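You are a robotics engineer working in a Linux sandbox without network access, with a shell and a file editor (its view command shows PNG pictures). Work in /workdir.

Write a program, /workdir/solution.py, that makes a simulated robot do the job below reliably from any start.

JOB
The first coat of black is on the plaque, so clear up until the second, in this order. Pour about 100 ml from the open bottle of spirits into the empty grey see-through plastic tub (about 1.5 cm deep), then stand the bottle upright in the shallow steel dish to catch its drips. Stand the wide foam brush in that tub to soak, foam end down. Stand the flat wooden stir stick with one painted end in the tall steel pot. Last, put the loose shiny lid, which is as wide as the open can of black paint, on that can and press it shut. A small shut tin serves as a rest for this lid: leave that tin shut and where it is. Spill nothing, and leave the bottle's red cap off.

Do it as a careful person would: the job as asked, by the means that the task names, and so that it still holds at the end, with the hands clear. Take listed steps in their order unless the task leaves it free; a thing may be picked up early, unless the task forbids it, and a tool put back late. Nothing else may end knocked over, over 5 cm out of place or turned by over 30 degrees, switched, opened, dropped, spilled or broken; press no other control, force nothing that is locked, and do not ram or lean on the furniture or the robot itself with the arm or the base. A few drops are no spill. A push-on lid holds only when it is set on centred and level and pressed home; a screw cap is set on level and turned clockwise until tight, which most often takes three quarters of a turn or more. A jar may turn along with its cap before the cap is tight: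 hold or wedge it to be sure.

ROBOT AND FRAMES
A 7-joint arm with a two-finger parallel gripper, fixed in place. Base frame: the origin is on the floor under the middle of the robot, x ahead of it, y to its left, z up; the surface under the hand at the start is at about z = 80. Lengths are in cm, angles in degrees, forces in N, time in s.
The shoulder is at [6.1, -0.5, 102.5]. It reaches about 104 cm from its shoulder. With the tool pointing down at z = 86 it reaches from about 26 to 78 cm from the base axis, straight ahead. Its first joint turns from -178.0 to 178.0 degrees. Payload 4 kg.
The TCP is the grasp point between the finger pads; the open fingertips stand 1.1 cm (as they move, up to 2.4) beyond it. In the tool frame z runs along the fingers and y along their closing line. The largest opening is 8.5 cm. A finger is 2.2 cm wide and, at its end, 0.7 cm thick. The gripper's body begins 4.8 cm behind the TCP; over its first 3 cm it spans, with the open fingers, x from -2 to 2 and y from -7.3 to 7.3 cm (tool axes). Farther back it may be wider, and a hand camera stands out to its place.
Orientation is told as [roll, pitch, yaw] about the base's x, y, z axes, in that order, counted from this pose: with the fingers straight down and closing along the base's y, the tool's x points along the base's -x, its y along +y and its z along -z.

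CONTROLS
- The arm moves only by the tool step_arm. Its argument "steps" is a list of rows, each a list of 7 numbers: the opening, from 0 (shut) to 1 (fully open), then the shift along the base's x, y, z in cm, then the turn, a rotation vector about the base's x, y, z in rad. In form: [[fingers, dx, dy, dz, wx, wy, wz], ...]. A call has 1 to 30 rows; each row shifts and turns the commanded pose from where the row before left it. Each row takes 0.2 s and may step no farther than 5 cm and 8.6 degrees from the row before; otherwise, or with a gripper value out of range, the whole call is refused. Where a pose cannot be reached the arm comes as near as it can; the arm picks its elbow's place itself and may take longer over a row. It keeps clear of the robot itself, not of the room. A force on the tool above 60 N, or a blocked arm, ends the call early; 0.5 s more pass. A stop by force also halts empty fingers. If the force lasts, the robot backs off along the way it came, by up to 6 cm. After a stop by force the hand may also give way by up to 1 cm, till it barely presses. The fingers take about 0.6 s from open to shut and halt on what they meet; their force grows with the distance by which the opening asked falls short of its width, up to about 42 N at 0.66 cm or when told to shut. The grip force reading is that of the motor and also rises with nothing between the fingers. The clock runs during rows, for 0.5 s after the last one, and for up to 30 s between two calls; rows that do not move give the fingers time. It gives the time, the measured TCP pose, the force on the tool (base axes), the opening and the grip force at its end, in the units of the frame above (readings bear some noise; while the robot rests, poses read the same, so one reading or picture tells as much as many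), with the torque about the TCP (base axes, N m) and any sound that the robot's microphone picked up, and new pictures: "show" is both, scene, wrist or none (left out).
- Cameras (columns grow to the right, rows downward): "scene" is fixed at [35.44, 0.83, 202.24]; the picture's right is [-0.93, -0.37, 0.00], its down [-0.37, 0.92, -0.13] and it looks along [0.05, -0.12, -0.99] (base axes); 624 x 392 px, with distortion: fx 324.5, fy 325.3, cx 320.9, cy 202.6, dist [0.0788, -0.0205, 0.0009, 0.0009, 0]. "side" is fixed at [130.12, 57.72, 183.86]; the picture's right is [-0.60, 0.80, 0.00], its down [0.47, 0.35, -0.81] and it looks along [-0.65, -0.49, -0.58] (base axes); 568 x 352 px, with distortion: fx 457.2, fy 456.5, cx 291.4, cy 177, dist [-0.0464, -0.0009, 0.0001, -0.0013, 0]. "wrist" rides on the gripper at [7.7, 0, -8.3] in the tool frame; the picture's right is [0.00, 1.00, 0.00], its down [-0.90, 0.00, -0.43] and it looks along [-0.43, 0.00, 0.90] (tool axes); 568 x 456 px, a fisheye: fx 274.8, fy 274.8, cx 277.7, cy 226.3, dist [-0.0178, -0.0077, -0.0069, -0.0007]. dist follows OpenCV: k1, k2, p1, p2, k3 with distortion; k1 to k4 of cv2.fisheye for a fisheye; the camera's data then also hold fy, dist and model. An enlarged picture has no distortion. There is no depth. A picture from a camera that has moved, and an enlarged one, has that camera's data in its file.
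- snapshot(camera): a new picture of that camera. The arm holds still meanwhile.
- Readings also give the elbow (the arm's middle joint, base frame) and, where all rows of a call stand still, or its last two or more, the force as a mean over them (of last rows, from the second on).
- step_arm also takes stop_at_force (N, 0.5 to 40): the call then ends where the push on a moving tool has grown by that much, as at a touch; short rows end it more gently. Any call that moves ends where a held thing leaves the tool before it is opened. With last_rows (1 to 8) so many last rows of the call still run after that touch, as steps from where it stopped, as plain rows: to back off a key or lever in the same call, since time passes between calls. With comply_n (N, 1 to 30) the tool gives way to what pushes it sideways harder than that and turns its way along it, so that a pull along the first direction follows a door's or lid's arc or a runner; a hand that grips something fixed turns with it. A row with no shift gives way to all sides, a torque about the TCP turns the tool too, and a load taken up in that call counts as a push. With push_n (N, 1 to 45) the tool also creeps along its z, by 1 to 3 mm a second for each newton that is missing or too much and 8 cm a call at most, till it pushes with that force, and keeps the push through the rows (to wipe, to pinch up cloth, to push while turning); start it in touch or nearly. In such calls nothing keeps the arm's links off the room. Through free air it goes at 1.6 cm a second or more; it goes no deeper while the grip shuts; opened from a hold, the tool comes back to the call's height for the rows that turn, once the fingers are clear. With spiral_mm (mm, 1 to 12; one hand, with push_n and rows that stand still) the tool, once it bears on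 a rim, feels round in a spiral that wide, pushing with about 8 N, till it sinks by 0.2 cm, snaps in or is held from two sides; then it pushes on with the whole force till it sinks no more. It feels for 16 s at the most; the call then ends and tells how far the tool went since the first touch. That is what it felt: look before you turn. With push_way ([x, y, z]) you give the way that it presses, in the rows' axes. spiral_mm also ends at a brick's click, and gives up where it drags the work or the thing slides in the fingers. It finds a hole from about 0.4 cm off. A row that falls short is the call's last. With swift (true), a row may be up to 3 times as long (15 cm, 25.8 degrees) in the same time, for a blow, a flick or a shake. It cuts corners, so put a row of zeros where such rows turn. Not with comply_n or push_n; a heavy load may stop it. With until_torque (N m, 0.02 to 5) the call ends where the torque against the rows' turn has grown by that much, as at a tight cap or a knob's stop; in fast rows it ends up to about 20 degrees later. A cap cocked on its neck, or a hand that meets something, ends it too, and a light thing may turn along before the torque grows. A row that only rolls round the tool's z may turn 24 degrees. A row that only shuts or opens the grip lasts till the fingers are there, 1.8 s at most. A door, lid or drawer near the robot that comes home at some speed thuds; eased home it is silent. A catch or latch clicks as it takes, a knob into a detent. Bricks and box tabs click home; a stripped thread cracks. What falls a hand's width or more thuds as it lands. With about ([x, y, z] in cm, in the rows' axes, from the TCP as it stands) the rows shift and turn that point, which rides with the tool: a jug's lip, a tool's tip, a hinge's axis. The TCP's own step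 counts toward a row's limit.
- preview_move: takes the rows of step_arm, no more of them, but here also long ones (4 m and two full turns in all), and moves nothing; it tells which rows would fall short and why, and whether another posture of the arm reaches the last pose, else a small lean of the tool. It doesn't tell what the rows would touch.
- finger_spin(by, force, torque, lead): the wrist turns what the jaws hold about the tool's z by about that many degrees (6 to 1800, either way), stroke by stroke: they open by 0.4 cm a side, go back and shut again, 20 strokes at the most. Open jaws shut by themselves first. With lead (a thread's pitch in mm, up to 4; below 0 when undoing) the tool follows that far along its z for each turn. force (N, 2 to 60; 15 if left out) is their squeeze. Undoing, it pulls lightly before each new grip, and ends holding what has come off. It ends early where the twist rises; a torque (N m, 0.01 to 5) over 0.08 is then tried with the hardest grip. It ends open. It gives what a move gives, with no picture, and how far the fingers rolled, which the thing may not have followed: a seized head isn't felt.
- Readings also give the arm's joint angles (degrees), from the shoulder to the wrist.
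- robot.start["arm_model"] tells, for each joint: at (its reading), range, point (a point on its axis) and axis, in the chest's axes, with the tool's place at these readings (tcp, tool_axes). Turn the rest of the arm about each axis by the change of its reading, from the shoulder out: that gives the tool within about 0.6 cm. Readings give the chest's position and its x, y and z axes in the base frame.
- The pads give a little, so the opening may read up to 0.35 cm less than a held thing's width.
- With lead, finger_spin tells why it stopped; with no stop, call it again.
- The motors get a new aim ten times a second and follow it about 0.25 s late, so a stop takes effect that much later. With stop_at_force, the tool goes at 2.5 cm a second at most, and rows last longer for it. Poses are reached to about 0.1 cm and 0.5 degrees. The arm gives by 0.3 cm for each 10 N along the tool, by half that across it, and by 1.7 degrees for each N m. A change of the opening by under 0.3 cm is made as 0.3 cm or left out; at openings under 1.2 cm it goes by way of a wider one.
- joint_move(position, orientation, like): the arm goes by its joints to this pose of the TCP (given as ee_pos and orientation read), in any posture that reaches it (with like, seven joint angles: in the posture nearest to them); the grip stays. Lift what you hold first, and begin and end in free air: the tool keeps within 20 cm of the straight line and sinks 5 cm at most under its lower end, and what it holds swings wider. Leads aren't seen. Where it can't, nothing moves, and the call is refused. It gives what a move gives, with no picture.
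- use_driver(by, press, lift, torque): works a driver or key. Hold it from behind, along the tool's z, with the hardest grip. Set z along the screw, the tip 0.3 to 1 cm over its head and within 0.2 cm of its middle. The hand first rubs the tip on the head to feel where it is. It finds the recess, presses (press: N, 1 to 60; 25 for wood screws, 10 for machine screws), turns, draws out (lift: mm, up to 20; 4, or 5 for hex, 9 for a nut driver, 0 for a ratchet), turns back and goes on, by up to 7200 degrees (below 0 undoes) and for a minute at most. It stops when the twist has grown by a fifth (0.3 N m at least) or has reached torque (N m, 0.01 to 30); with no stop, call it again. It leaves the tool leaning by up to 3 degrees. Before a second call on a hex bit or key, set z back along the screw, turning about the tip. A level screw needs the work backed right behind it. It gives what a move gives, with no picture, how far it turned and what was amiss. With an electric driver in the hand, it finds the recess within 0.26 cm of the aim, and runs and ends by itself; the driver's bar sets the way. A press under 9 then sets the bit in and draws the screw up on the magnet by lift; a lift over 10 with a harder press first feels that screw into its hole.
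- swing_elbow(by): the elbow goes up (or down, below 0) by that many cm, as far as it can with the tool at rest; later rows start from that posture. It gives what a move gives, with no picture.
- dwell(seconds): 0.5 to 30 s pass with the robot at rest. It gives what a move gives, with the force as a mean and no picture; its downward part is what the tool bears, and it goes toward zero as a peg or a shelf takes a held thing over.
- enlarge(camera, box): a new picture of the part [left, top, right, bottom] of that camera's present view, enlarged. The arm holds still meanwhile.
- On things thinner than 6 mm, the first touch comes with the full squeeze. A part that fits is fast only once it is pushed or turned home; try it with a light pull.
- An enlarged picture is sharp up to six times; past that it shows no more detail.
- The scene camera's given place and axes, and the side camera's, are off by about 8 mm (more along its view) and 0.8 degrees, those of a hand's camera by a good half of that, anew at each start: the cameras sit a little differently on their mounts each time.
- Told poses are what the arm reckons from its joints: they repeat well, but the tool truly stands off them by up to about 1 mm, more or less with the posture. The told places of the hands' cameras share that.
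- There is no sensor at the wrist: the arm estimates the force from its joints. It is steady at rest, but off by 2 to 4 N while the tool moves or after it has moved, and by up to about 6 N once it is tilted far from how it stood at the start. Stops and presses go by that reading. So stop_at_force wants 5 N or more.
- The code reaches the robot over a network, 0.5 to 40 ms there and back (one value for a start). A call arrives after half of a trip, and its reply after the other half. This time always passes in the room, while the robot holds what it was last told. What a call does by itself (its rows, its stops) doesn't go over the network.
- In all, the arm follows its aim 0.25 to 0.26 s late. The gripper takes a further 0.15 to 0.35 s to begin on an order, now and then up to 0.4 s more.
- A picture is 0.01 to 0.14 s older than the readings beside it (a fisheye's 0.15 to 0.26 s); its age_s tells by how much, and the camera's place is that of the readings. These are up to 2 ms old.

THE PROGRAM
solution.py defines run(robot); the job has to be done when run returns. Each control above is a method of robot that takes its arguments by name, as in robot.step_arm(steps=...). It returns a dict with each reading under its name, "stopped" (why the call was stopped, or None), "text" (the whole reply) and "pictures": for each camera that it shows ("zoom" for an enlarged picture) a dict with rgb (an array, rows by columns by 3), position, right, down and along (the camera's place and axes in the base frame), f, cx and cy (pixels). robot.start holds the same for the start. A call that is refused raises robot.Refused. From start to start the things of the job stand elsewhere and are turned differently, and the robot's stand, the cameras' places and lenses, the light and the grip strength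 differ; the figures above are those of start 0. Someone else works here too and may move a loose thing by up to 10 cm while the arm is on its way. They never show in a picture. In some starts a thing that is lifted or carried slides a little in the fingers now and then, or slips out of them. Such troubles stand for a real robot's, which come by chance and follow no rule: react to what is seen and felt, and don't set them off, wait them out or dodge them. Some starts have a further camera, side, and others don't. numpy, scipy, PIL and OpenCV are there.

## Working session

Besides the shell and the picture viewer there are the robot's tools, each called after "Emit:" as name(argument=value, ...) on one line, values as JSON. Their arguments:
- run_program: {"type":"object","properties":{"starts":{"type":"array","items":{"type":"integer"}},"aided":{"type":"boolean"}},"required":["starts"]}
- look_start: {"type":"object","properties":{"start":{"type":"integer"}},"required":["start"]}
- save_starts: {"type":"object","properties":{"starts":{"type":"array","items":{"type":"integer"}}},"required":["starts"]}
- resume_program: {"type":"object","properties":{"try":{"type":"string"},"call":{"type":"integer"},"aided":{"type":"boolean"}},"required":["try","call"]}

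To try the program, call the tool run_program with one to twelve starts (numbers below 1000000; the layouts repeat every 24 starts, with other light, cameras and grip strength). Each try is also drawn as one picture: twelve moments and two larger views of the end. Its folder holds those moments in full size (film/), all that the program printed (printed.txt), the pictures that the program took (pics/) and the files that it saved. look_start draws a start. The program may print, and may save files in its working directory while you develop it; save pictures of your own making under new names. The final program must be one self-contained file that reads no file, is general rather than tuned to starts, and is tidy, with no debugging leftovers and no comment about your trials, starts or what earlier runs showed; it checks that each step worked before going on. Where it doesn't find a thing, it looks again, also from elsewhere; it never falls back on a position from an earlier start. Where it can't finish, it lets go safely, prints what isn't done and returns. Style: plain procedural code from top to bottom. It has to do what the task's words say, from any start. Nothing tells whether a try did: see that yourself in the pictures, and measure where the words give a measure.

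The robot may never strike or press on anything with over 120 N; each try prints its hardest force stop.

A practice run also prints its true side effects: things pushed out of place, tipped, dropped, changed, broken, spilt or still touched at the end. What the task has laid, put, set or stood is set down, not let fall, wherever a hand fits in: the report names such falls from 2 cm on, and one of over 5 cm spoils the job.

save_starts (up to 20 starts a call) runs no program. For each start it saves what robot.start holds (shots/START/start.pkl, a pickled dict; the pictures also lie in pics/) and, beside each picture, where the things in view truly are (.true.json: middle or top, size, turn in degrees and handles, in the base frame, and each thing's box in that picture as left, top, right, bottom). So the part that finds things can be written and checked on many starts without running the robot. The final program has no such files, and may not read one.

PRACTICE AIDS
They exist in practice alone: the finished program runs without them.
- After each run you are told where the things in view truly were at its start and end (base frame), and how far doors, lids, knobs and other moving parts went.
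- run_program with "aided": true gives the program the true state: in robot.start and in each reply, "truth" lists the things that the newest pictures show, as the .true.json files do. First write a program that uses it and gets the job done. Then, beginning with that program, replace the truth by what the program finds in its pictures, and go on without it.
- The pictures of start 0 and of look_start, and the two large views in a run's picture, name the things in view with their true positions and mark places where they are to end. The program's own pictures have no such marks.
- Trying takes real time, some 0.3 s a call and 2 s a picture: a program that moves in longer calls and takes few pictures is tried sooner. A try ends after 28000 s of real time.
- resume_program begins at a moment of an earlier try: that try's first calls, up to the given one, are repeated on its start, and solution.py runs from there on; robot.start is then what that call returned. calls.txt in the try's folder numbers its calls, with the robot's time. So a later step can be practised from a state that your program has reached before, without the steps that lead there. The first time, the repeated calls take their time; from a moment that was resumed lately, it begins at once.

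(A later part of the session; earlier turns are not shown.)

View /tmp/m.png

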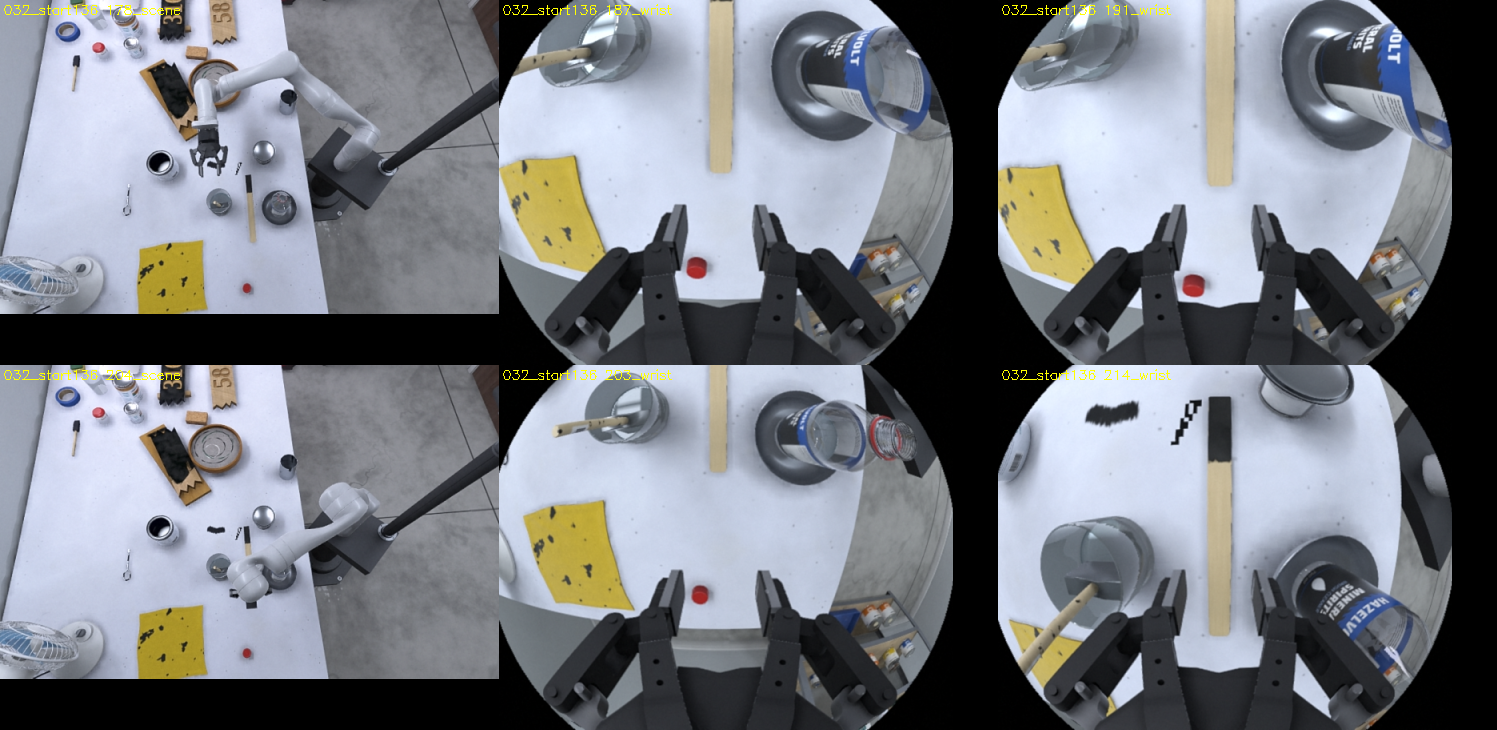

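```bash
cd /workdir; wc -l src/*.py | tail -40; cat mk.sh; cat src/a_head.py src/b_arm.py
```

```text
   122 src/a_head.py
   326 src/b_arm.py
   103 src/c_1cam.py
    93 src/c_2round.py
   148 src/c_3find.py
   156 src/c_4long.py
    43 src/c_5held.py
    61 src/d_bottle.py
    76 src/d_lid.py
   138 src/d_stand.py
    19 src/e1.py
    27 src/e10.py
    19 src/e11.py
    35 src/e12.py
    14 src/e13.py
    25 src/e14.py
    15 src/e15.py
     6 src/e16.py
    31 src/e17.py
    25 src/e18.py
    21 src/e19.py
    29 src/e2.py
    14 src/e3.py
    33 src/e4.py
    23 src/e5.py
    30 src/e6.py
    18 src/e7.py
    22 src/e8.py
    19 src/e9.py
   218 src/f_1look.py
   458 src/f_2steps.py
    96 src/x_base.py
    99 src/x_dev.py
  2562 total
cd /workdir; cat src/a_head.py src/b_arm.py $(ls src/c_*.py 2>/dev/null) src/d_bottle.py src/d_stand.py src/d_lid.py $(ls src/f_*.py 2>/dev/null) > core.py; cat core.py src/x_dev.py > dev.py
[ -n "$1" ] && cat dev.py $@ > solution.py; true
"""Clear up the painting bench: pour spirits, put away bottle, brush and stick, shut the can.

Lengths are in cm and angles in degrees, in the robot's base frame. A pose is (position, axes).
"""
import warnings
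from functools import partial

import cv2
import numpy as np
from scipy import ndimage, optimize
from scipy.sparse import csgraph
from scipy.spatial.transform import Rotation

TABLE = 80.0
UP = np.array([0.0, 0.0, 1.0])
TOOL_DOWN = np.diag([-1.0, 1.0, -1.0])
WRIST_BACK = 31.0   # from the TCP to the wrist's middle

# Radius and height of the room that each round thing takes up.
BULK = {"bottle": (3.9, 24.3), "tub": (5.0, 9.5), "dish": (7.5, 4.1), "pot": (4.0, 10.5),
        "can": (5.6, 10.9), "lid": (5.3, 8.2), "tin": (3.6, 7.5), "cap": (1.8, 2.2)}
# The robot's own column and the pole of its stand: x, y, radius, top.
STAND = [(6.0, 0.0, 6.5, 109.0), (-4.6, 17.0, 4.0, 250.0)]

arm = {}      # the robot, its model, its latest readings and its commanded pose
things = {}   # where each thing was last seen
in_way = {}   # further upright cylinders (x, y, radius, top) to keep clear of


class Trouble(Exception):
    """A step cannot go on as planned."""


class NoWay(Trouble):
    """The arm has no clear way to do something."""


# ---------------------------------------------------------------- geometry

def unit(vector):
    return np.asarray(vector, float) / np.linalg.norm(vector)


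def level(heading):
    """The level unit vector with this heading."""
    return np.array([np.cos(np.radians(heading)), np.sin(np.radians(heading)), 0.0])


def heading_of(vector):
    return float(np.degrees(np.arctan2(vector[1], vector[0])))


def wrapped(angle):
    return (angle + 180.0) % 360.0 - 180.0


def point(place, height):
    """The point at this height over the table."""
    return np.array([place[0], place[1], TABLE + height])


def apart(a, b):
    """The level distance between two places."""
    return float(np.hypot(a[0] - b[0], a[1] - b[1]))


def turn(axis, angle):
    return cv2.Rodrigues(unit(axis) * np.radians(angle))[0]


def turn_between(axes, goal):
    """The rotation vector (rad) that takes one set of axes to another."""
    return cv2.Rodrigues(goal @ axes.T)[0].ravel()


def aimed(heading, dip, roll=0.0):
    """Tool axes that point along a heading and dip below level; at roll 0 the camera is on top."""
    ahead, d = level(heading), np.radians(dip)
    z = ahead * np.cos(d) - UP * np.sin(d)
    x = ahead * np.sin(d) + UP * np.cos(d)
    return np.column_stack([x, np.cross(z, x), z]) @ turn(UP, roll)


def shifted(pose, shift):
    return pose[0] + shift, pose[1]


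def backed(pose, distance):
    return shifted(pose, -distance * pose[1][:, 2])


def bearing(place):
    """The heading from the shoulder to a place."""
    return heading_of(np.asarray(place[:2]) - arm["shoulder"][:2])


def line(start, end, cm=4.0, degrees=10.0):
    """Poses along the straight way to the end, without the start."""
    shift, spin = end[0] - start[0], turn_between(start[1], end[1])
    count = int(max(np.linalg.norm(shift) / cm, np.degrees(np.linalg.norm(spin)) / degrees)) + 1
    return [(start[0] + shift * f, cv2.Rodrigues(spin * f)[0] @ start[1])
            for f in np.arange(1, count + 1) / count]


def arc(start, end):
    """Poses on which the wrist goes round the robot's column to the end, without the start."""
    wrists = [backed(pose, WRIST_BACK)[0] - arm["shoulder"] for pose in (start, end)]
    swing = wrapped(heading_of(wrists[1]) - heading_of(wrists[0]))
    unswing = turn(UP, -swing)
    goal = unswing @ wrists[1]
    spin = turn_between(start[1], unswing @ end[1])
    count = int(max(np.linalg.norm(goal - wrists[0]) / 4, abs(swing) / 6,
                    np.degrees(np.linalg.norm(spin)) / 10)) + 1
    poses = []
    for f in np.arange(1, count + 1) / count:
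        about = turn(UP, swing * f)
        axes = about @ cv2.Rodrigues(spin * f)[0] @ start[1]
        tcp = arm["shoulder"] + about @ (wrists[0] + (goal - wrists[0]) * f) + WRIST_BACK * axes[:, 2]
        tcp[2] = start[0][2] + (end[0][2] - start[0][2]) * f
        poses.append((tcp, axes))
    return poses


# ---------------------------------------------------------------- the arm's model and route planning

# Balls (x, y, z, radius) that cover the hand and its camera, in the tool frame.
HAND = np.array([(0, 4.4, -6.5, 1.9), (0, -4.4, -6.5, 1.9), (0, 0, -8.8, 4.0), (0, 0, -13, 4.2),
                 (7.8, 0, -9.5, 2.4), (4.8, 2.6, -15.5, 2.7), (4.8, -2.6, -15.5, 2.7),
                 (0, 0, -18, 4.6), (0, 0, -22.5, 4.6), (0, 0, -27, 4.6), (0, 0, -31, 5.6)], float)
OPEN_FINGERS = np.array([(0, side * y, z, r) for side in (-1, 1)
                         for y, z, r in ((4.9, 0, 1.3), (5.6, -3.5, 1.7), (5.7, -7.5, 1.7))], float)
SHUT_FINGERS = np.array([(0, 0, 0.6, 1.8), (0, 1.8, -2.8, 1.8), (0, -1.8, -2.8, 1.8)], float)
MOST_BALLS = 13
RAISED = np.array([0, 0, 0, 65, 0, 0, 0.0])   # shoulder and elbow angles that hold the wrist high


def chain(joints, model=None):
    """For rows of joint angles: the TCPs, the tool axes, and a point and the axis of each joint."""
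    model = model or arm["model"]
    axes, origin = np.tile(np.eye(3), (len(joints), 1, 1)), np.zeros((len(joints), 3))
    points, hinges = [], []
    for hinge, at, angle in zip(model["axis"], model["point"], np.radians(joints).T):
        points.append(axes @ at + origin)
        hinges.append(axes @ hinge)
        cross = np.cross(np.eye(3), hinge)
        local = (np.eye(3) + np.sin(angle)[:, None, None] * cross
                 + (1 - np.cos(angle))[:, None, None] * (cross @ cross))
        axes = axes @ local
        origin = points[-1] - axes @ at
    return axes @ model["tcp"] + origin, axes @ model["tool"], np.stack(points, 1), np.stack(hinges, 1)


def load_model(start):
    """Restate the given arm model in the base frame, with all joints at zero."""
    given, chest = start["arm_model"], np.array(start["chest position"])
    model = {"axis": [unit(a) for a in given["axis"]], "point": np.array(given["point"]) + chest,
             "tcp": np.array(given["tcp"]) + chest,
             "tool": Rotation.from_matrix(np.array(given["tool_axes"]).T).as_matrix()}
    tcp, tool, points, hinges = (part[0] for part in chain(-np.array([given["at"]]), model))
    arm["model"] = {"axis": hinges, "point": points, "tcp": tcp, "tool": tool}
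    arm["range"] = np.array(given["range"], float)
    arm["shoulder"] = np.array([points[0, 0], points[0, 1], points[1, 2]])


def settle(joints, tcps, tools, rounds):
    """Move the joints to the poses by the least turns, as the arm does; also gives the miss in cm."""
    for _ in range(rounds):
        tcp, tool, points, hinges = chain(joints)
        twist = 0.5 * np.cross(tool, tools, axis=1).sum(2)
        miss = np.concatenate([(tcps - tcp) / 30, twist], 1)
        rates = np.concatenate([np.cross(hinges, tcp[:, None] - points) / 30, hinges], 2)
        weights = np.linalg.solve(rates.transpose(0, 2, 1) @ rates + 1e-3 * np.eye(6), miss[..., None])
        joints = joints + np.degrees(np.clip((rates @ weights)[..., 0], -0.5, 0.5))
    return joints, 30 * np.linalg.norm(miss, axis=1)


def postures(pose):
    """The two elbow-up postures for a pose, one for each bend of the wrist."""
    points = arm["model"]["point"]
    upper, fore = points[3, 2] - points[1, 2], points[5, 2] - points[3, 2]
    wrist = backed(pose, WRIST_BACK)[0] - arm["shoulder"]
    reach = np.clip(np.linalg.norm(wrist), upper - fore + 1, upper + fore - 1)
    elbow = np.arccos((reach ** 2 - upper ** 2 - fore ** 2) / (2 * upper * fore))
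    lean = (np.arctan2(np.hypot(*wrist[:2]), wrist[2])
            - np.arctan2(fore * np.sin(elbow), upper + fore * np.cos(elbow)))
    first = [heading_of(wrist), np.degrees(lean), 0.0, np.degrees(elbow)]
    rest = (turn(UP, first[0]) @ turn([0, 1, 0], first[1] + first[3])).T @ pose[1] @ arm["model"]["tool"].T
    a, b, c = euler(rest, "ZYZ")
    return [np.array(first + [-a, b, -c]), np.array(first + [wrapped(180 - a), -b, wrapped(180 - c)])]


def euler(matrix, order):
    with warnings.catch_warnings():
        warnings.simplefilter("ignore")
        return Rotation.from_matrix(matrix).as_euler(order, degrees=True)


def obstacles():
    """The names and the cylinders (x, y, radius, top) of all that stands about."""
    found = [("table", (0.0, 0.0, 500.0, TABLE))] + [("stand", part) for part in STAND]
    found += [(name, (*things[name][:2], radius, TABLE + height))
              for name, (radius, height) in BULK.items() if name in things]
    found += [(name, part) for name, parts in in_way.items() for part in parts]
    return [name for name, _ in found], np.array([part for _, part in found], float)


def leg(poses, balls, touching=()):
    """A part of a route: its poses, the balls of the fingers and their load, and what may be touched."""
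    padding = np.tile([0.0, 0.0, 0.0, -99.0], (MOST_BALLS - len(balls), 1))
    return {"poses": poses, "balls": np.vstack([HAND, balls, padding]), "touching": touching}


def clearances(joints, balls, counted, cylinders):
    """For rows of joint angles: the room left to the obstacles that count, and the arm's height over the table."""
    tcp, tool, points, _ = chain(joints)
    links = [points[:, 3] + f * (points[:, 5] - points[:, 3]) for f in (0.0, 0.2, 0.4, 0.6, 0.8)]
    links.append(0.7 * points[:, 3] + 0.3 * points[:, 1])
    centres = np.concatenate([tcp[:, None] + balls[..., :3] @ tool.transpose(0, 2, 1), np.stack(links, 1)], 1)
    radii = np.concatenate([balls[..., 3], np.tile([7.5, 6.5, 5.5, 5.5, 5.5, 6.5], (len(joints), 1))], 1)
    aside = np.hypot(centres[..., :1] - cylinders[:, 0], centres[..., 1:2] - cylinders[:, 1]) - cylinders[:, 2]
    above = centres[..., 2:] - cylinders[:, 3]
    room = (np.hypot(np.maximum(aside, 0), np.maximum(above, 0)) - radii[..., None]).min(1)
    height = centres[..., 2] - radii - TABLE
    height[:, len(HAND):len(HAND) + MOST_BALLS] = 99.0
    return np.where(counted, room, 99.0).min(1), height.min(1)


def rehearse(starts, routes):
    """Follow each route from its posture in the model. Gives the last postures and a cost for each."""
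    names, cylinders = obstacles()
    steps = []
    for route in routes:
        steps.append([])
        for part in route:
            counted = [name not in part["touching"] for name in names]
            steps[-1] += [(*pose, part["balls"], counted) for pose in part["poses"]]
    joints = np.array(starts, float)
    room, height, slack = (np.full(len(routes), 99.0) for _ in range(3))
    jump, miss, travel = (np.zeros(len(routes)) for _ in range(3))
    for index in range(max(map(len, steps))):
        on = np.array([k for k, route in enumerate(steps) if index < len(route)])
        tcps, tools, balls, counted = (np.array(part) for part in zip(*(steps[k][index] for k in on)))
        moved, missed = settle(joints[on], tcps, tools, 4)
        change = np.abs(moved - joints[on]).max(1)
        free = np.minimum(moved - arm["range"][:, 0], arm["range"][:, 1] - moved) * [1, 1, 1, 1.5, 0.7, 1, 0.7]
        near, low = clearances(moved, balls, counted, cylinders)
        joints[on] = moved
        room[on], height[on] = np.minimum(room[on], near), np.minimum(height[on], low)
        slack[on] = np.minimum(slack[on], np.minimum(free.min(1), moved[:, 3] - 12))
        jump[on], miss[on] = np.maximum(jump[on], change), np.maximum(miss[on], missed)
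        travel[on] += change
    cost = (8 * np.exp(-room / 1.5) + 2 * np.exp(-height / 1.5) + 8 * np.exp(-slack.clip(0) / 6)
            + (jump / 25) ** 2 + travel / 400)
    cost[(room < 0.3) | (height < 0.3) | (slack < 2) | (miss > 0.3) | (jump > 50)] = np.inf
    return joints, cost


def plan(stages, what, held=None, anew=False, beam=12):
    """Choose the option of the first stage from which all stages go best.

    A stage takes the pose where it begins and what is held there. It gives options, each with its
    "legs", perhaps a "cost" and what is "held" after it. With anew, the arm is free to take the
    first pose in any posture.
    """
    states = [{"cost": 0.0, "joints": arm["joints"], "pose": arm["aim"], "held": held, "first": None}]
    for number, stage in enumerate(stages):
        trials = [(state, dict(option, index=index, start=state["pose"]), state["joints"]) for state in states
                  for index, option in enumerate(stage(state["pose"], state["held"]))]
        if anew and number == 0:
            trials = [(state, option, joints) for state, option, _ in trials
                      for joints in postures(option["legs"][0]["poses"][0])]
        if not trials:
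            raise NoWay(f"no way to {what}")
        ends, costs = rehearse([trial[2] for trial in trials], [trial[1]["legs"] for trial in trials])
        costs += [np.abs(joints - state["joints"]).sum() / 600 for state, _, joints in trials]
        states = [{"cost": state["cost"] + option.get("cost", 0.0) + cost, "joints": end,
                   "pose": option["legs"][-1]["poses"][-1], "held": option.get("held", state["held"]),
                   "first": state["first"] or dict(option, posture=joints)}
                  for (state, option, joints), end, cost in zip(trials, ends, costs) if np.isfinite(cost)]
        states = sorted(states, key=lambda state: state["cost"])[:beam]
        if not states:
            raise NoWay(f"no clear way to {what}")
    return dict(states[0]["first"], total=states[0]["cost"])


# ---------------------------------------------------------------- moving

def noted(reply):
    """Keep the readings of a reply."""
    arm["reply"] = reply
    arm["joints"] = np.array(reply["joint angles"], float)
    arm["pose"] = (np.array(reply["ee_pos"], float),
                   Rotation.from_euler("xyz", reply["orientation"], degrees=True).as_matrix() @ TOOL_DOWN)
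    return reply


def off_aim():
    """Whether the tool stands clearly off its commanded pose."""
    return (np.linalg.norm(arm["pose"][0] - arm["aim"][0]) > 0.8
            or np.linalg.norm(turn_between(arm["pose"][1], arm["aim"][1])) > np.radians(3))


def move(poses, cm=3.5, degrees=7.0, **options):
    """Go through the poses. Gives True if a touch that was asked for ended the move."""
    marks = [arm["aim"]]
    for pose in poses:
        marks += line(marks[-1], pose, cm, degrees)
    for first in range(0, len(marks) - 1, 30):
        part = marks[first:first + 31]
        rows = [[arm["opening"], *(b[0] - a[0]).tolist(), *turn_between(a[1], b[1]).tolist()]
                for a, b in zip(part, part[1:])]
        reply = noted(arm["robot"].step_arm(steps=rows, **options))
        arm["aim"] = part[-1]
        if reply["stopped"] or off_aim():
            arm["aim"] = arm["pose"]
            if reply["stopped"] and "stop_at_force" in options:
                return True
            raise Trouble(f"a move ended early ({reply['stopped'] or 'out of reach'})")
    return False


def reach(pose, cm=1.5):
    """Go to a pose in free air, then take out what the arm stands off it."""
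    move([pose], cm)
    arm["aim"] = arm["pose"]
    move([pose])


def ease_off(shift):
    """Leave a touch by a short shift, and count from where the arm then stands."""
    rows = [[arm["opening"], *(shift / 2).tolist(), 0.0, 0.0, 0.0]] * 2
    noted(arm["robot"].step_arm(steps=rows))
    arm["aim"] = arm["pose"]


def lower(pose, beyond, force=5.0):
    """Go down to a pose and a little beyond, till something is touched. Gives how far above it that was."""
    for _ in range(3):
        before = arm["aim"][0][2]
        touched = move([shifted(pose, -beyond * UP)], cm=0.5 if before > pose[0][2] + 2 else 0.2, stop_at_force=force)
        if not touched or arm["aim"][0][2] < pose[0][2] + 0.6 or arm["aim"][0][2] > before - 0.4:
            break
    return arm["pose"][0][2] - pose[0][2]


def follow(legs, **options):
    return move([pose for part in legs for pose in part["poses"]], **options)


def set_fingers(gap, rows=4):
    """Ask for this gap (cm) and give the gap that the fingers reach."""
    arm["opening"] = float(np.clip(gap / 8.5, 0.0, 1.0))
    return noted(arm["robot"].step_arm(steps=[[arm["opening"]] + [0.0] * 6] * rows))["finger_gap"]


def posture_route(goal, balls):
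    """The postures by which the arm best gets to the goal: directly, raised on the way, or by detours."""
    ends, (cylinders, balls) = np.array([arm["joints"], goal]), (obstacles()[1], leg([], balls)["balls"])

    def freedom(path):
        return clearances(path, np.tile(balls, (len(path), 1, 1)), True, cylinders)[0]

    tcp, tool, _, _ = chain(ends)
    marks = [ends]
    for rise in (5, 10, 15, 20):
        marks.append(settle(marks[-1], tcp + rise * UP, tool, 4)[0])
    marks = np.vstack(marks[::2]).clip(*(arm["range"] + [2, -2]).T)
    marks[:2] = ends
    raising = (RAISED - marks) * [0, 1, 0, 1, 0, 0, 0]
    marks = np.vstack([marks, marks + 0.4 * raising, (marks + raising)[:2]])
    chance = np.random.default_rng(0)
    for _ in range(4):
        needed = np.concatenate([np.minimum(freedom(ends) - 0.2, 1.0), np.ones(len(marks) - 2)])
        costs = np.zeros((len(marks), len(marks)))
        for i, j in zip(*np.triu_indices(len(marks), 1)):
            path = np.linspace(marks[i], marks[j], int(np.abs(marks[j] - marks[i]).max() / 3) + 2)
            free = freedom(path)
            if free.min() >= min(needed[i], needed[j]):
                costs[i, j] = 8 + len(path) + 60 * np.exp(-free / 2).sum()
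        before = csgraph.dijkstra(costs, directed=False, indices=1, return_predecessors=True)[1]
        if before[0] >= 0:
            route = [before[0]]
            while route[-1] != 1:
                route.append(before[route[-1]])
            return marks[route]
        detours = chance.normal(chance.choice(marks, 200), [25, 12, 5, 15, 30, 25, 40])
        detours = detours.clip(*(arm["range"] + [8, -8]).T)
        marks = np.vstack([marks, detours[(freedom(detours) > 4) & (detours[:, 3] > 20)][:16]])
    raise Trouble("no clear way for a change of posture")


def joint_step(joints):
    """Go by the joints to a posture nearby. Gives False if the arm refuses it."""
    tcp, tool = (part[0] for part in chain(joints[None])[:2])
    try:
        reply = noted(arm["robot"].joint_move(position=tcp.tolist(), like=joints.tolist(),
                                              orientation=euler(tool @ TOOL_DOWN, "xyz").tolist()))
    except arm["robot"].Refused:
        return False
    arm["aim"] = tcp, tool
    if reply["stopped"] or off_aim():
        arm["aim"] = arm["pose"]
        raise Trouble(f"a change of posture ended early ({reply['stopped']})")
    return True


def travel(goal, balls=OPEN_FINGERS):
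    """Go to a posture in steps short enough to keep to the planned route."""
    start = arm["joints"]
    for mark in posture_route(goal, balls):
        done, stride = 0.0, 1 / (int((np.abs(mark - start) * [1, 1, 1, 1, 1, 1, 0.4]).max() / 55) + 1)
        while done < 0.999:
            shares = [min(1.0, done + factor * stride) for factor in (1, 1.4, 0.6, 1.9, 0.3, 2.5)]
            done = next((share for share in shares if joint_step(start + share * (mark - start))), None)
            if done is None:
                raise Trouble("the arm refuses a change of posture")
        start = mark


def begin(option, balls=OPEN_FINGERS):
    """Take the first pose of a planned option, in the planned posture."""
    tcp, tool = option["legs"][0]["poses"][0]
    travel(settle(option["posture"][None], tcp[None], tool[None], 6)[0][0], balls)


def renewed(option, stage, held=None):
    """The same option of a stage, for where the things are now known to be."""
    return {**option, **stage(option["start"], held)[option["index"]]}


def weight(seconds):
    """The mean downward force on the resting tool."""
    return -noted(arm["robot"].dwell(seconds=seconds))["mean force"][2]


def ways_up(start, _, touching=(), balls=OPEN_FINGERS):
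    """Options to bring the empty hand up and away from where it has worked."""
    return [{"cost": back / 20 + (14 - rise) / 8,
             "legs": [leg(line(start, shifted(backed(start, back), rise * UP)), balls, touching)]}
            for back in (0, 4) for rise in (6, 10, 14)]


def carried(start, end, rise):
    """Poses that carry a thing round to the end, this much above the higher of the two."""
    height = max(start[0][2], end[0][2]) + rise - TABLE
    raised, over = (point(start[0], height), start[1]), (point(end[0], height), end[1])
    return line(start, raised) + arc(raised, over) + line(over, end)
```

```bash
cd /workdir; cat src/c_1cam.py src/c_4long.py src/c_5held.py
```

```text
# ---------------------------------------------------------------- cameras

# How each camera truly sits on its mount: a shift (cm) and a turn (rad) in its own axes.
mounts = {camera: np.zeros(6) for camera in ("wrist", "scene", "side")}
WRIST_CAMERA = np.array([7.7, 0.0, -8.3])
CORNERS = np.array([(x, y, z) for x in (-1, 1) for y in (-1, 1) for z in (-1, 1)], float)
BALL = 1.1 * np.vstack([CORNERS / np.sqrt(3), np.eye(3), -np.eye(3)])


def project(view, points, mount=None):
    """The pixels at which a view shows these points; those out of its field lie far outside it."""
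    mount = mounts[view["camera"]] if mount is None else mount
    local = ((points - view["position"]) @ view["axes"].T - mount[:3]) @ cv2.Rodrigues(mount[3:])[0]
    x, y, z = np.moveaxis(local, -1, 0)
    k, aside = view.get("dist"), np.hypot(x, y) + 1e-9
    angle = np.arctan2(aside, z)
    if view.get("model") == "fisheye":
        scale = angle * np.polyval([*k[::-1], 1.0], angle ** 2) / aside
        x, y = x * scale, y * scale
    else:
        x, y = x / np.maximum(z, 1e-3), y / np.maximum(z, 1e-3)
        if k is not None:
            r2 = np.minimum(x * x + y * y, 2.0)
            scale = np.polyval([k[4], k[1], k[0], 1.0], r2)
            x, y = (x * scale + 2 * k[2] * x * y + k[3] * (r2 + 2 * x * x),
                    y * scale + 2 * k[3] * x * y + k[2] * (r2 + 2 * y * y))
    pixels = np.stack([view["cx"] + view["f"] * x, view["cy"] + view.get("fy", view["f"]) * y], -1)
    return np.where((angle < 1.45)[..., None], pixels.clip(-5e3, 5e3), -1e4)


def finger_reach(gap):
    """How far the fingertips stand beyond the TCP at this gap."""
    return 2.4 - 5.7 + np.sqrt(5.7 ** 2 - (min(gap, 8.5) / 2 - 0.63) ** 2)


def robot_parts(camera):
    """Sets of points whose hulls cover the parts of the robot that this camera may have in view."""
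    tcp, tool = arm["pose"]
    if camera == "wrist":
        half, tip = arm["reply"]["finger_gap"] / 2, finger_reach(arm["reply"]["finger_gap"])
        boxes = [[(0, 0, -9.0, 2.4, 4.2, 2.7)]]
        for side in (-1, 1):
            knuckle = (0, side * (half + 1.8), tip - 5.7, 1.9, 1.5, 0.9)
            boxes += [[(0, side * (half + 0.55), tip - 2.2, 1.3, 0.75, 2.4)],
                      [(0, side * (half + 1.0), tip - 3.6, 1.3, 1.2, 0.9), knuckle],
                      [knuckle, (0, side * 3.8, -8.5, 2.0, 3.0, 0.9)]]
        return [tcp + np.vstack([CORNERS * box[3:] + box[:3] for box in part]) @ tool.T for part in boxes]
    points = chain(arm["joints"][None])[2][0]
    links = [(points[1], points[3], 6.0), (points[3], points[5], 5.5), (points[5], tcp - 8 * tool[:, 2], 5.0),
             (tcp + tool @ [0, -4, -3], tcp + tool @ [0, 4, -3], 2.8),
             (tcp + tool @ [7, 0, -10], tcp + tool @ [4, 0, -16], 3.5)]
    links += [(point((x, y), 10), np.array([x, y, min(top, 170.0)]), radius) for x, y, radius, top in STAND]
    return [np.vstack([end + BALL * radius for end in ends]) for *ends, radius in links]


def masked(view, parts):
    """The view without what these sets of points cover."""
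    clear = view["clear"].copy()
    for part in parts:
        pixels = project(view, part)
        pixels = pixels[pixels[:, 0] > -1e4].astype(np.int32)
        if len(pixels) > 2:
            cv2.fillConvexPoly(clear, cv2.convexHull(pixels), 0.0)
    return dict(view, clear=clear)


def as_view(picture, camera, white=None):
    """A picture with its colours as shares of the table's white, and a mask of where the room shows."""
    rgb = np.asarray(picture["rgb"], np.float32)
    view = dict(picture, camera=camera, position=np.array(picture["position"], float),
                axes=np.array([picture[key] for key in ("right", "down", "along")], float),
                clear=np.ones(rgb.shape[:2], np.float32))
    if camera == "wrist":
        view["position"] = arm["pose"][0] + arm["pose"][1] @ WRIST_CAMERA
    if view.get("model") == "fisheye":
        rows, columns = np.indices(rgb.shape[:2])
        view["clear"][np.hypot(columns - view["cx"], rows - view["cy"]) > view["f"]] = 0
    view = masked(view, robot_parts(camera))
    if white is None:
        shown = rgb[view["clear"] > 0]
        palest = shown.min(1)
        white = np.median(shown[palest >= np.percentile(palest, 80)], 0)
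    return dict(view, white=white, colour=rgb / white)


def sampled(view, points):
    """The colours that a view shows at a grid of points, and whether it shows each of them."""
    pixels = project(view, points).astype(np.float32)
    return (cv2.remap(view["colour"], pixels, None, cv2.INTER_CUBIC, borderMode=cv2.BORDER_REPLICATE).clip(0),
            cv2.remap(view["clear"], pixels, None, cv2.INTER_LINEAR) > 0.99)


def plane(middle, half, step, height):
    """A square grid of points at a height over the table; x grows with the column, y with the row."""
    offsets = step * np.arange(-round(half / step), round(half / step) + 1)
    return point(middle, height) + np.stack([*np.meshgrid(offsets, offsets), 0 * np.outer(offsets, offsets)], -1)


def ring(place, radius, height, count=72):
    angles = np.linspace(0, 2 * np.pi, count, endpoint=False)
    return point(place, height) + radius * np.stack([np.cos(angles), np.sin(angles), 0 * angles], -1)


# ---------------------------------------------------------------- seeing the brush and the stick

# Along each, from its middle: where the bare wood begins and ends, and where the black part ends;
# half the width of the wood and of the black part; the height and the rise (cm per cm) as it lies.
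BARS = {"brush": {"from": -9.2, "to": 5.3, "tip": 11.8, "half": 0.55, "broad": 3.7, "height": 0.8, "rise": 0.03},
        "stick": {"from": -15.0, "to": 6.5, "tip": 15.0, "half": 1.3, "broad": 1.3, "height": 0.3, "rise": 0.0}}
BAR_SHOWS = 0.33   # the least score of a pose that fits


def standing_parts():
    return [np.vstack([ring(things[name], radius, at, 12) for at in (0, height)])
            for name, (radius, height) in BULK.items() if name in things and name != "cap"]


def table_maps(views, middle, half):
    """Maps of the table's pale wood, warm colours, black and any wood, as the views show it together."""
    grid, total, weights = plane(middle, half, COARSE, 0.5), 0.0, 1e-3
    for view in views:
        colour, shown = sampled(masked(view, standing_parts()), grid)
        rays = eye_of(view) - grid
        distance = np.linalg.norm(rays, axis=2)
        weight = (shown * np.minimum(view["f"] * rays[..., 2] / distance ** 2, 6.0) ** 2)[..., None]
        kinds = [tint(colour, "pale wood"), tint(colour, "warm"), between(colour.max(2), 0.6, 0.35), tint(colour, "wood")]
        total, weights = total + weight * np.dstack(kinds), weights + weight
    return (total / weights).astype(np.float32)


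def bar_search(maps, name, middle):
    """The best score, middle and direction for the brush or stick lying on the table."""
    bar = BARS[name]
    spots = np.argwhere(cv2.blur(maps[..., 0], (2, 2)) - 0.5 * cv2.blur(maps[..., 1], (21, 21)) > 0.25)[:, ::-1]
    if not len(spots):
        return 0.0, None, None
    spots = spots[::len(spots) // 5000 + 1].astype(np.float32)
    centre = (bar["from"] + bar["to"]) / 2
    wood, black = np.linspace(bar["from"] + 0.5, bar["to"] - 0.5, 12), np.linspace(bar["to"] + 1, bar["tip"] - 1, 4)
    inner, outer = bar["half"] - 0.5, bar["half"] + 0.8
    probes = [[(s, t) for s in lengths for t in widths] for lengths, widths in (
        (wood, (-inner, inner)), (wood, (outer,)), (wood, (-outer,)),
        (black, (0.7 - bar["broad"], bar["broad"] - 0.7)), ((bar["from"] - 1, bar["to"] + 1), (-inner, inner)))]
    best = 0.0, None, None
    for heading in range(0, 360, 3):
        axes = np.array([level(heading), level(heading + 90)])[:, :2]
        inside, left, right, tip, ends = (
            cv2.remap(maps, spots[:, None] + ((np.array(part) - [centre, 0]) @ axes / COARSE).astype(np.float32),
                      None, cv2.INTER_LINEAR).mean(1) for part in probes)
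        scores = (inside[:, 0] - np.maximum(left[:, 1], right[:, 1]) - 0.3 * ends[:, 0]) * (0.3 + 0.7 * tip[:, 2])
        if scores.max() > best[0]:
            place = middle + (spots[scores.argmax()] - len(maps) // 2) * COARSE - centre * axes[0]
            best = float(scores.max()), point(place, bar["height"]), unit(level(heading) + bar["rise"] * UP)
    return best


def bar_scores(view, wood, name, middles, alongs, flat):
    """For each pose of the brush or stick: how well its wood stands out in a view, and how much shows."""
    bar = BARS[name]
    across = np.cross(alongs, flat if name == "stick" else eye_of(view) - middles)
    across /= np.linalg.norm(across, axis=1, keepdims=True) + 1e-9
    edges = [(s, side * bar["half"], 0, side) for s in np.linspace(bar["from"] + 0.6, bar["to"] - 0.6, 12)
             for side in (-1, 1)]
    edges += [(bar[end], t * bar["half"], way, 0) for end, way in (("from", -1), ("to", 1)) for t in (-0.4, 0, 0.4)]
    edges = np.array(edges)
    probes = edges[:, :2] + np.array([[-0.12, -0.3, -0.5], [0.12, 0.3, 0.5]])[..., None, None] * edges[:, 2:]
    points = middles[:, None] + probes.reshape(-1, 2) @ np.stack([alongs, across], 1)
    values, shown = (part.reshape(len(middles), 2, -1) for part in sampled(dict(view, colour=wood), points))
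    steps, shown = values[:, 0] - values[:, 1], shown.all(1)
    lopsided = np.abs(steps[:, 0:24:2] - steps[:, 1:24:2]) * shown[:, 0:24:2] * shown[:, 1:24:2]
    return (steps * shown).mean(1) - lopsided.sum(1) / 50, shown.mean(1)


def best_amounts(scores, count):
    """The best score of a row of amounts, each usually within 1 or so, and that row."""
    chance = np.random.default_rng(0)
    mean, spread = np.zeros(count), np.eye(count)
    for _ in range(12):
        amounts = chance.multivariate_normal(mean, spread, 400)
        found = scores(amounts)
        best = np.argsort(0.002 * (amounts ** 2).sum(1) - found)[:40]
        mean, spread = amounts[best].mean(0), 1.5 * np.cov(amounts[best].T)
    return float(found[best].mean()), mean


def bar_fit(views, name, middle, along, moves, flat=UP):
    """Fit the pose of the brush or stick to the views. Gives the score, the middle and the direction.

    Each row of moves is a way in which it may be off: a shift of its middle and one of its direction.
    """
    views = [view for view in views
             if bar_scores(view, view["clear"], name, middle[None], along[None], flat)[1][0] > 0.25]
    if not views:
        return 0.0, middle, along
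    woods = [tint(view["colour"], "pale wood") for view in views]
    weights = [min(view["f"] / np.linalg.norm(eye_of(view) - middle), 15.0) for view in views]

    def posed(amounts):
        changes = amounts @ moves
        alongs = along + changes[:, 3:]
        return middle + changes[:, :3], alongs / np.linalg.norm(alongs, axis=1, keepdims=True)

    def scores(amounts):
        found, shown = sum(weight * np.array(bar_scores(view, wood, name, *posed(amounts), flat))
                           for view, wood, weight in zip(views, woods, weights))
        return found / np.maximum(shown, 0.5 * sum(weights))

    score, amounts = best_amounts(scores, len(moves))
    return score, *(part[0] for part in posed(amounts[None]))


def free_moves(along, across, slide, aside, swing, heave, tilt):
    """Moves for bar_fit: shifts along, across and square to both, and turns to the last two sides."""
    square, none = np.cross(along, across), np.zeros(3)
    return np.array([np.concatenate(pair) for pair in (
        (slide * along, none), (aside * across, none), (none, swing * across),
        (heave * square, none), (none, tilt * square))])


def bar_anyhow(views, name, near):
    """Fit the brush or stick in any pose near a place, from where the views agree on wood. Gives what bar_fit gives."""
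    bar, grid = BARS[name], np.vstack([plane(near, 25, 0.5, height) for height in np.arange(0.5, 27, 0.5)])
    woods = [dict(view, colour=tint(view["colour"], "pale wood")) for view in views]
    found, shown = sum(np.array([values * seen, seen]) for values, seen in (sampled(view, grid) for view in woods))
    agreed = (found / (shown + 0.7)).reshape(-1, grid.shape[1], grid.shape[1])
    agreed -= ndimage.grey_opening(agreed, (1, *[int(4 * bar["half"]) + 2] * 2))
    spots = grid[(agreed.reshape(shown.shape) > 0.4) & (shown > 1)]
    ends = np.random.default_rng(0).choice(spots, (2, 200000)) if len(spots) else np.zeros((2, 0, 3))
    lengths = np.linalg.norm(ends[1] - ends[0], axis=1) / (bar["to"] - bar["from"])
    ends = ends[:, (lengths > 0.55) & (lengths < 1.05)]
    if not ends.size:
        return 0.0, None, None
    cells = (np.linspace(*ends, 12) - grid[0, 0]).T[::-1] / 0.5
    filled = ndimage.map_coordinates(agreed, cells, order=0)
    ends = ends[:, np.argsort(-np.minimum(filled, 0.6).sum(1))[:3000]]
    ends = np.concatenate([ends, ends[::-1]], 1)
    alongs = (ends[1] - ends[0]) / np.linalg.norm(ends[1] - ends[0], axis=1, keepdims=True)
    middles = ends[0] - bar["from"] * alongs
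    found, shown = sum(np.array(bar_scores(view, view["colour"], name, middles, alongs, UP)) for view in woods)
    tips = middles[:, None] + alongs[:, None] * np.linspace(bar["to"] + 1, bar["tip"] - 1, 4)[:, None]
    dark = np.mean([between(sampled(view, tips)[0].max(2), 0.7, 0.35).mean(1) for view in views], 0)
    best = np.argmax(found / (shown + 1) * (0.5 + dark) * (tips[:, -1, 2] > TABLE - 1) * (alongs[:, 2] < 0.7))
    moves = free_moves(alongs[best], unit(np.cross(UP, alongs[best] + 1e-6)), 1.0, 0.3, 0.04, 0.4, 0.05)
    return bar_fit(views, name, middles[best], alongs[best], moves)


def boards_in(maps, middle):
    """Low cylinders that cover the boards and plaques in the table's maps."""
    wide = cv2.morphologyEx((maps[..., 3] > 0.5).astype(np.uint8), cv2.MORPH_CLOSE, np.ones((5, 5), np.uint8))
    depth = ndimage.distance_transform_edt(ndimage.binary_fill_holes(wide)) * COARSE
    grid, cylinders = plane(middle, len(maps) // 2 * COARSE, COARSE, 0)[..., :2], []
    depth[np.linalg.norm(grid - arm["shoulder"][:2], axis=2) > 85] = 0
    while depth.max() > 2.0 and len(cylinders) < 10:
        centre, radius = grid.reshape(-1, 2)[depth.argmax()], depth.max()
        cylinders.append((*centre, radius + 0.5, TABLE + 4.0))
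        depth[np.linalg.norm(grid - centre, axis=2) < radius + 0.5] = 0
    return cylinders


# ---------------------------------------------------------------- seeing the bottle in the hand, and the liquid

def grip_height(view, last):
    """How high on the bottle the fingers are, by its label's top and its neck's ring; None if these don't show."""
    red, _, blue = cv2.split(view["colour"])
    marks = np.dstack([between((blue - red) / (blue + 0.1), 0.08, 0.5), tint(view["colour"], "red")])
    (label, top, _), _, (neck, collar, _), _ = CIRCLES["bottle"]
    circles = [(label, top + way * step) for way in (-1, 1) for step in (0.06, 0.2, 0.6)] + [(neck, collar)]
    probes = np.vstack([ring((0, 0), radius, height - top - TABLE, 36) for radius, height in circles])
    upright = arm["pose"][1] @ aimed(0, BOTTLE_DIP).T

    def scores(amounts):
        leans = Rotation.from_rotvec(np.outer(0.04 * amounts[:, 3], [0, 1, 0])).as_matrix()
        points = probes @ leans + (amounts[:, None, :3] * [0.3, 0.1, 2.0] + (top - last) * UP)
        pixels = project(view, arm["pose"][0] + points @ upright.T).astype(np.float32)
        values = cv2.remap(marks, pixels, None, cv2.INTER_LINEAR).reshape(len(amounts), 7, -1, 2).mean(2)
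        return (values[:, :3, 0] - values[:, 3:6, 0]).mean(1) + 0.2 * values[:, 6, 1]

    score, amounts = best_amounts(scores, 4)
    print("  hold", round(score, 2), amounts * [0.3, 0.1, -2, 2.3] + [0, 0, last, 0])  # DEV
    return last - 2.0 * amounts[2] if score > 0.15 else None


def liquid_line(view, expected):
    """The height of the liquid's dark line on the tub's far wall, near the one expected; None if it doesn't show."""
    place, sights = pinned([view], "tub", things["tub"], 0.8)
    radius, rim, _ = CIRCLES["tub"][0]
    eye, heights = eye_of(view), np.arange(0.5, 4.5, 0.03)
    wall = np.array([point(place, 0) + (radius - 0.2) * level(heading_of(place - eye[:2]) + angle) for angle in range(-50, 51)])
    wall = wall + heights[:, None, None] * UP
    colour, shown = sampled(view, wall)
    mouth = wall + (eye - wall) * (TABLE + rim - wall[..., 2:]) / (eye[2] - wall[..., 2:])
    shown &= np.linalg.norm(mouth[..., :2] - place, axis=2) < radius - 0.4
    steps = ndimage.gaussian_filter(np.log(colour[..., 0] + 0.05), (2.5, 3), order=(1, 0))
    strength = (np.tanh(steps / 0.02) * shown).sum(1).clip(0) / np.maximum(shown.sum(1), 40)
    best = heights[np.argmax(strength * np.exp(-((heights - expected) / 1.3) ** 2))]
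    edges = (strength == ndimage.maximum_filter(strength, 5)) & (strength > 0.4) & (np.abs(heights - best) < 0.8)
    if not sights or not edges.any():
        return None
    topmost = heights[edges].max()   # glints make further edges under it
    return float(np.average(heights, weights=strength ** 2 * (np.abs(heights - topmost) < 0.15)))
```

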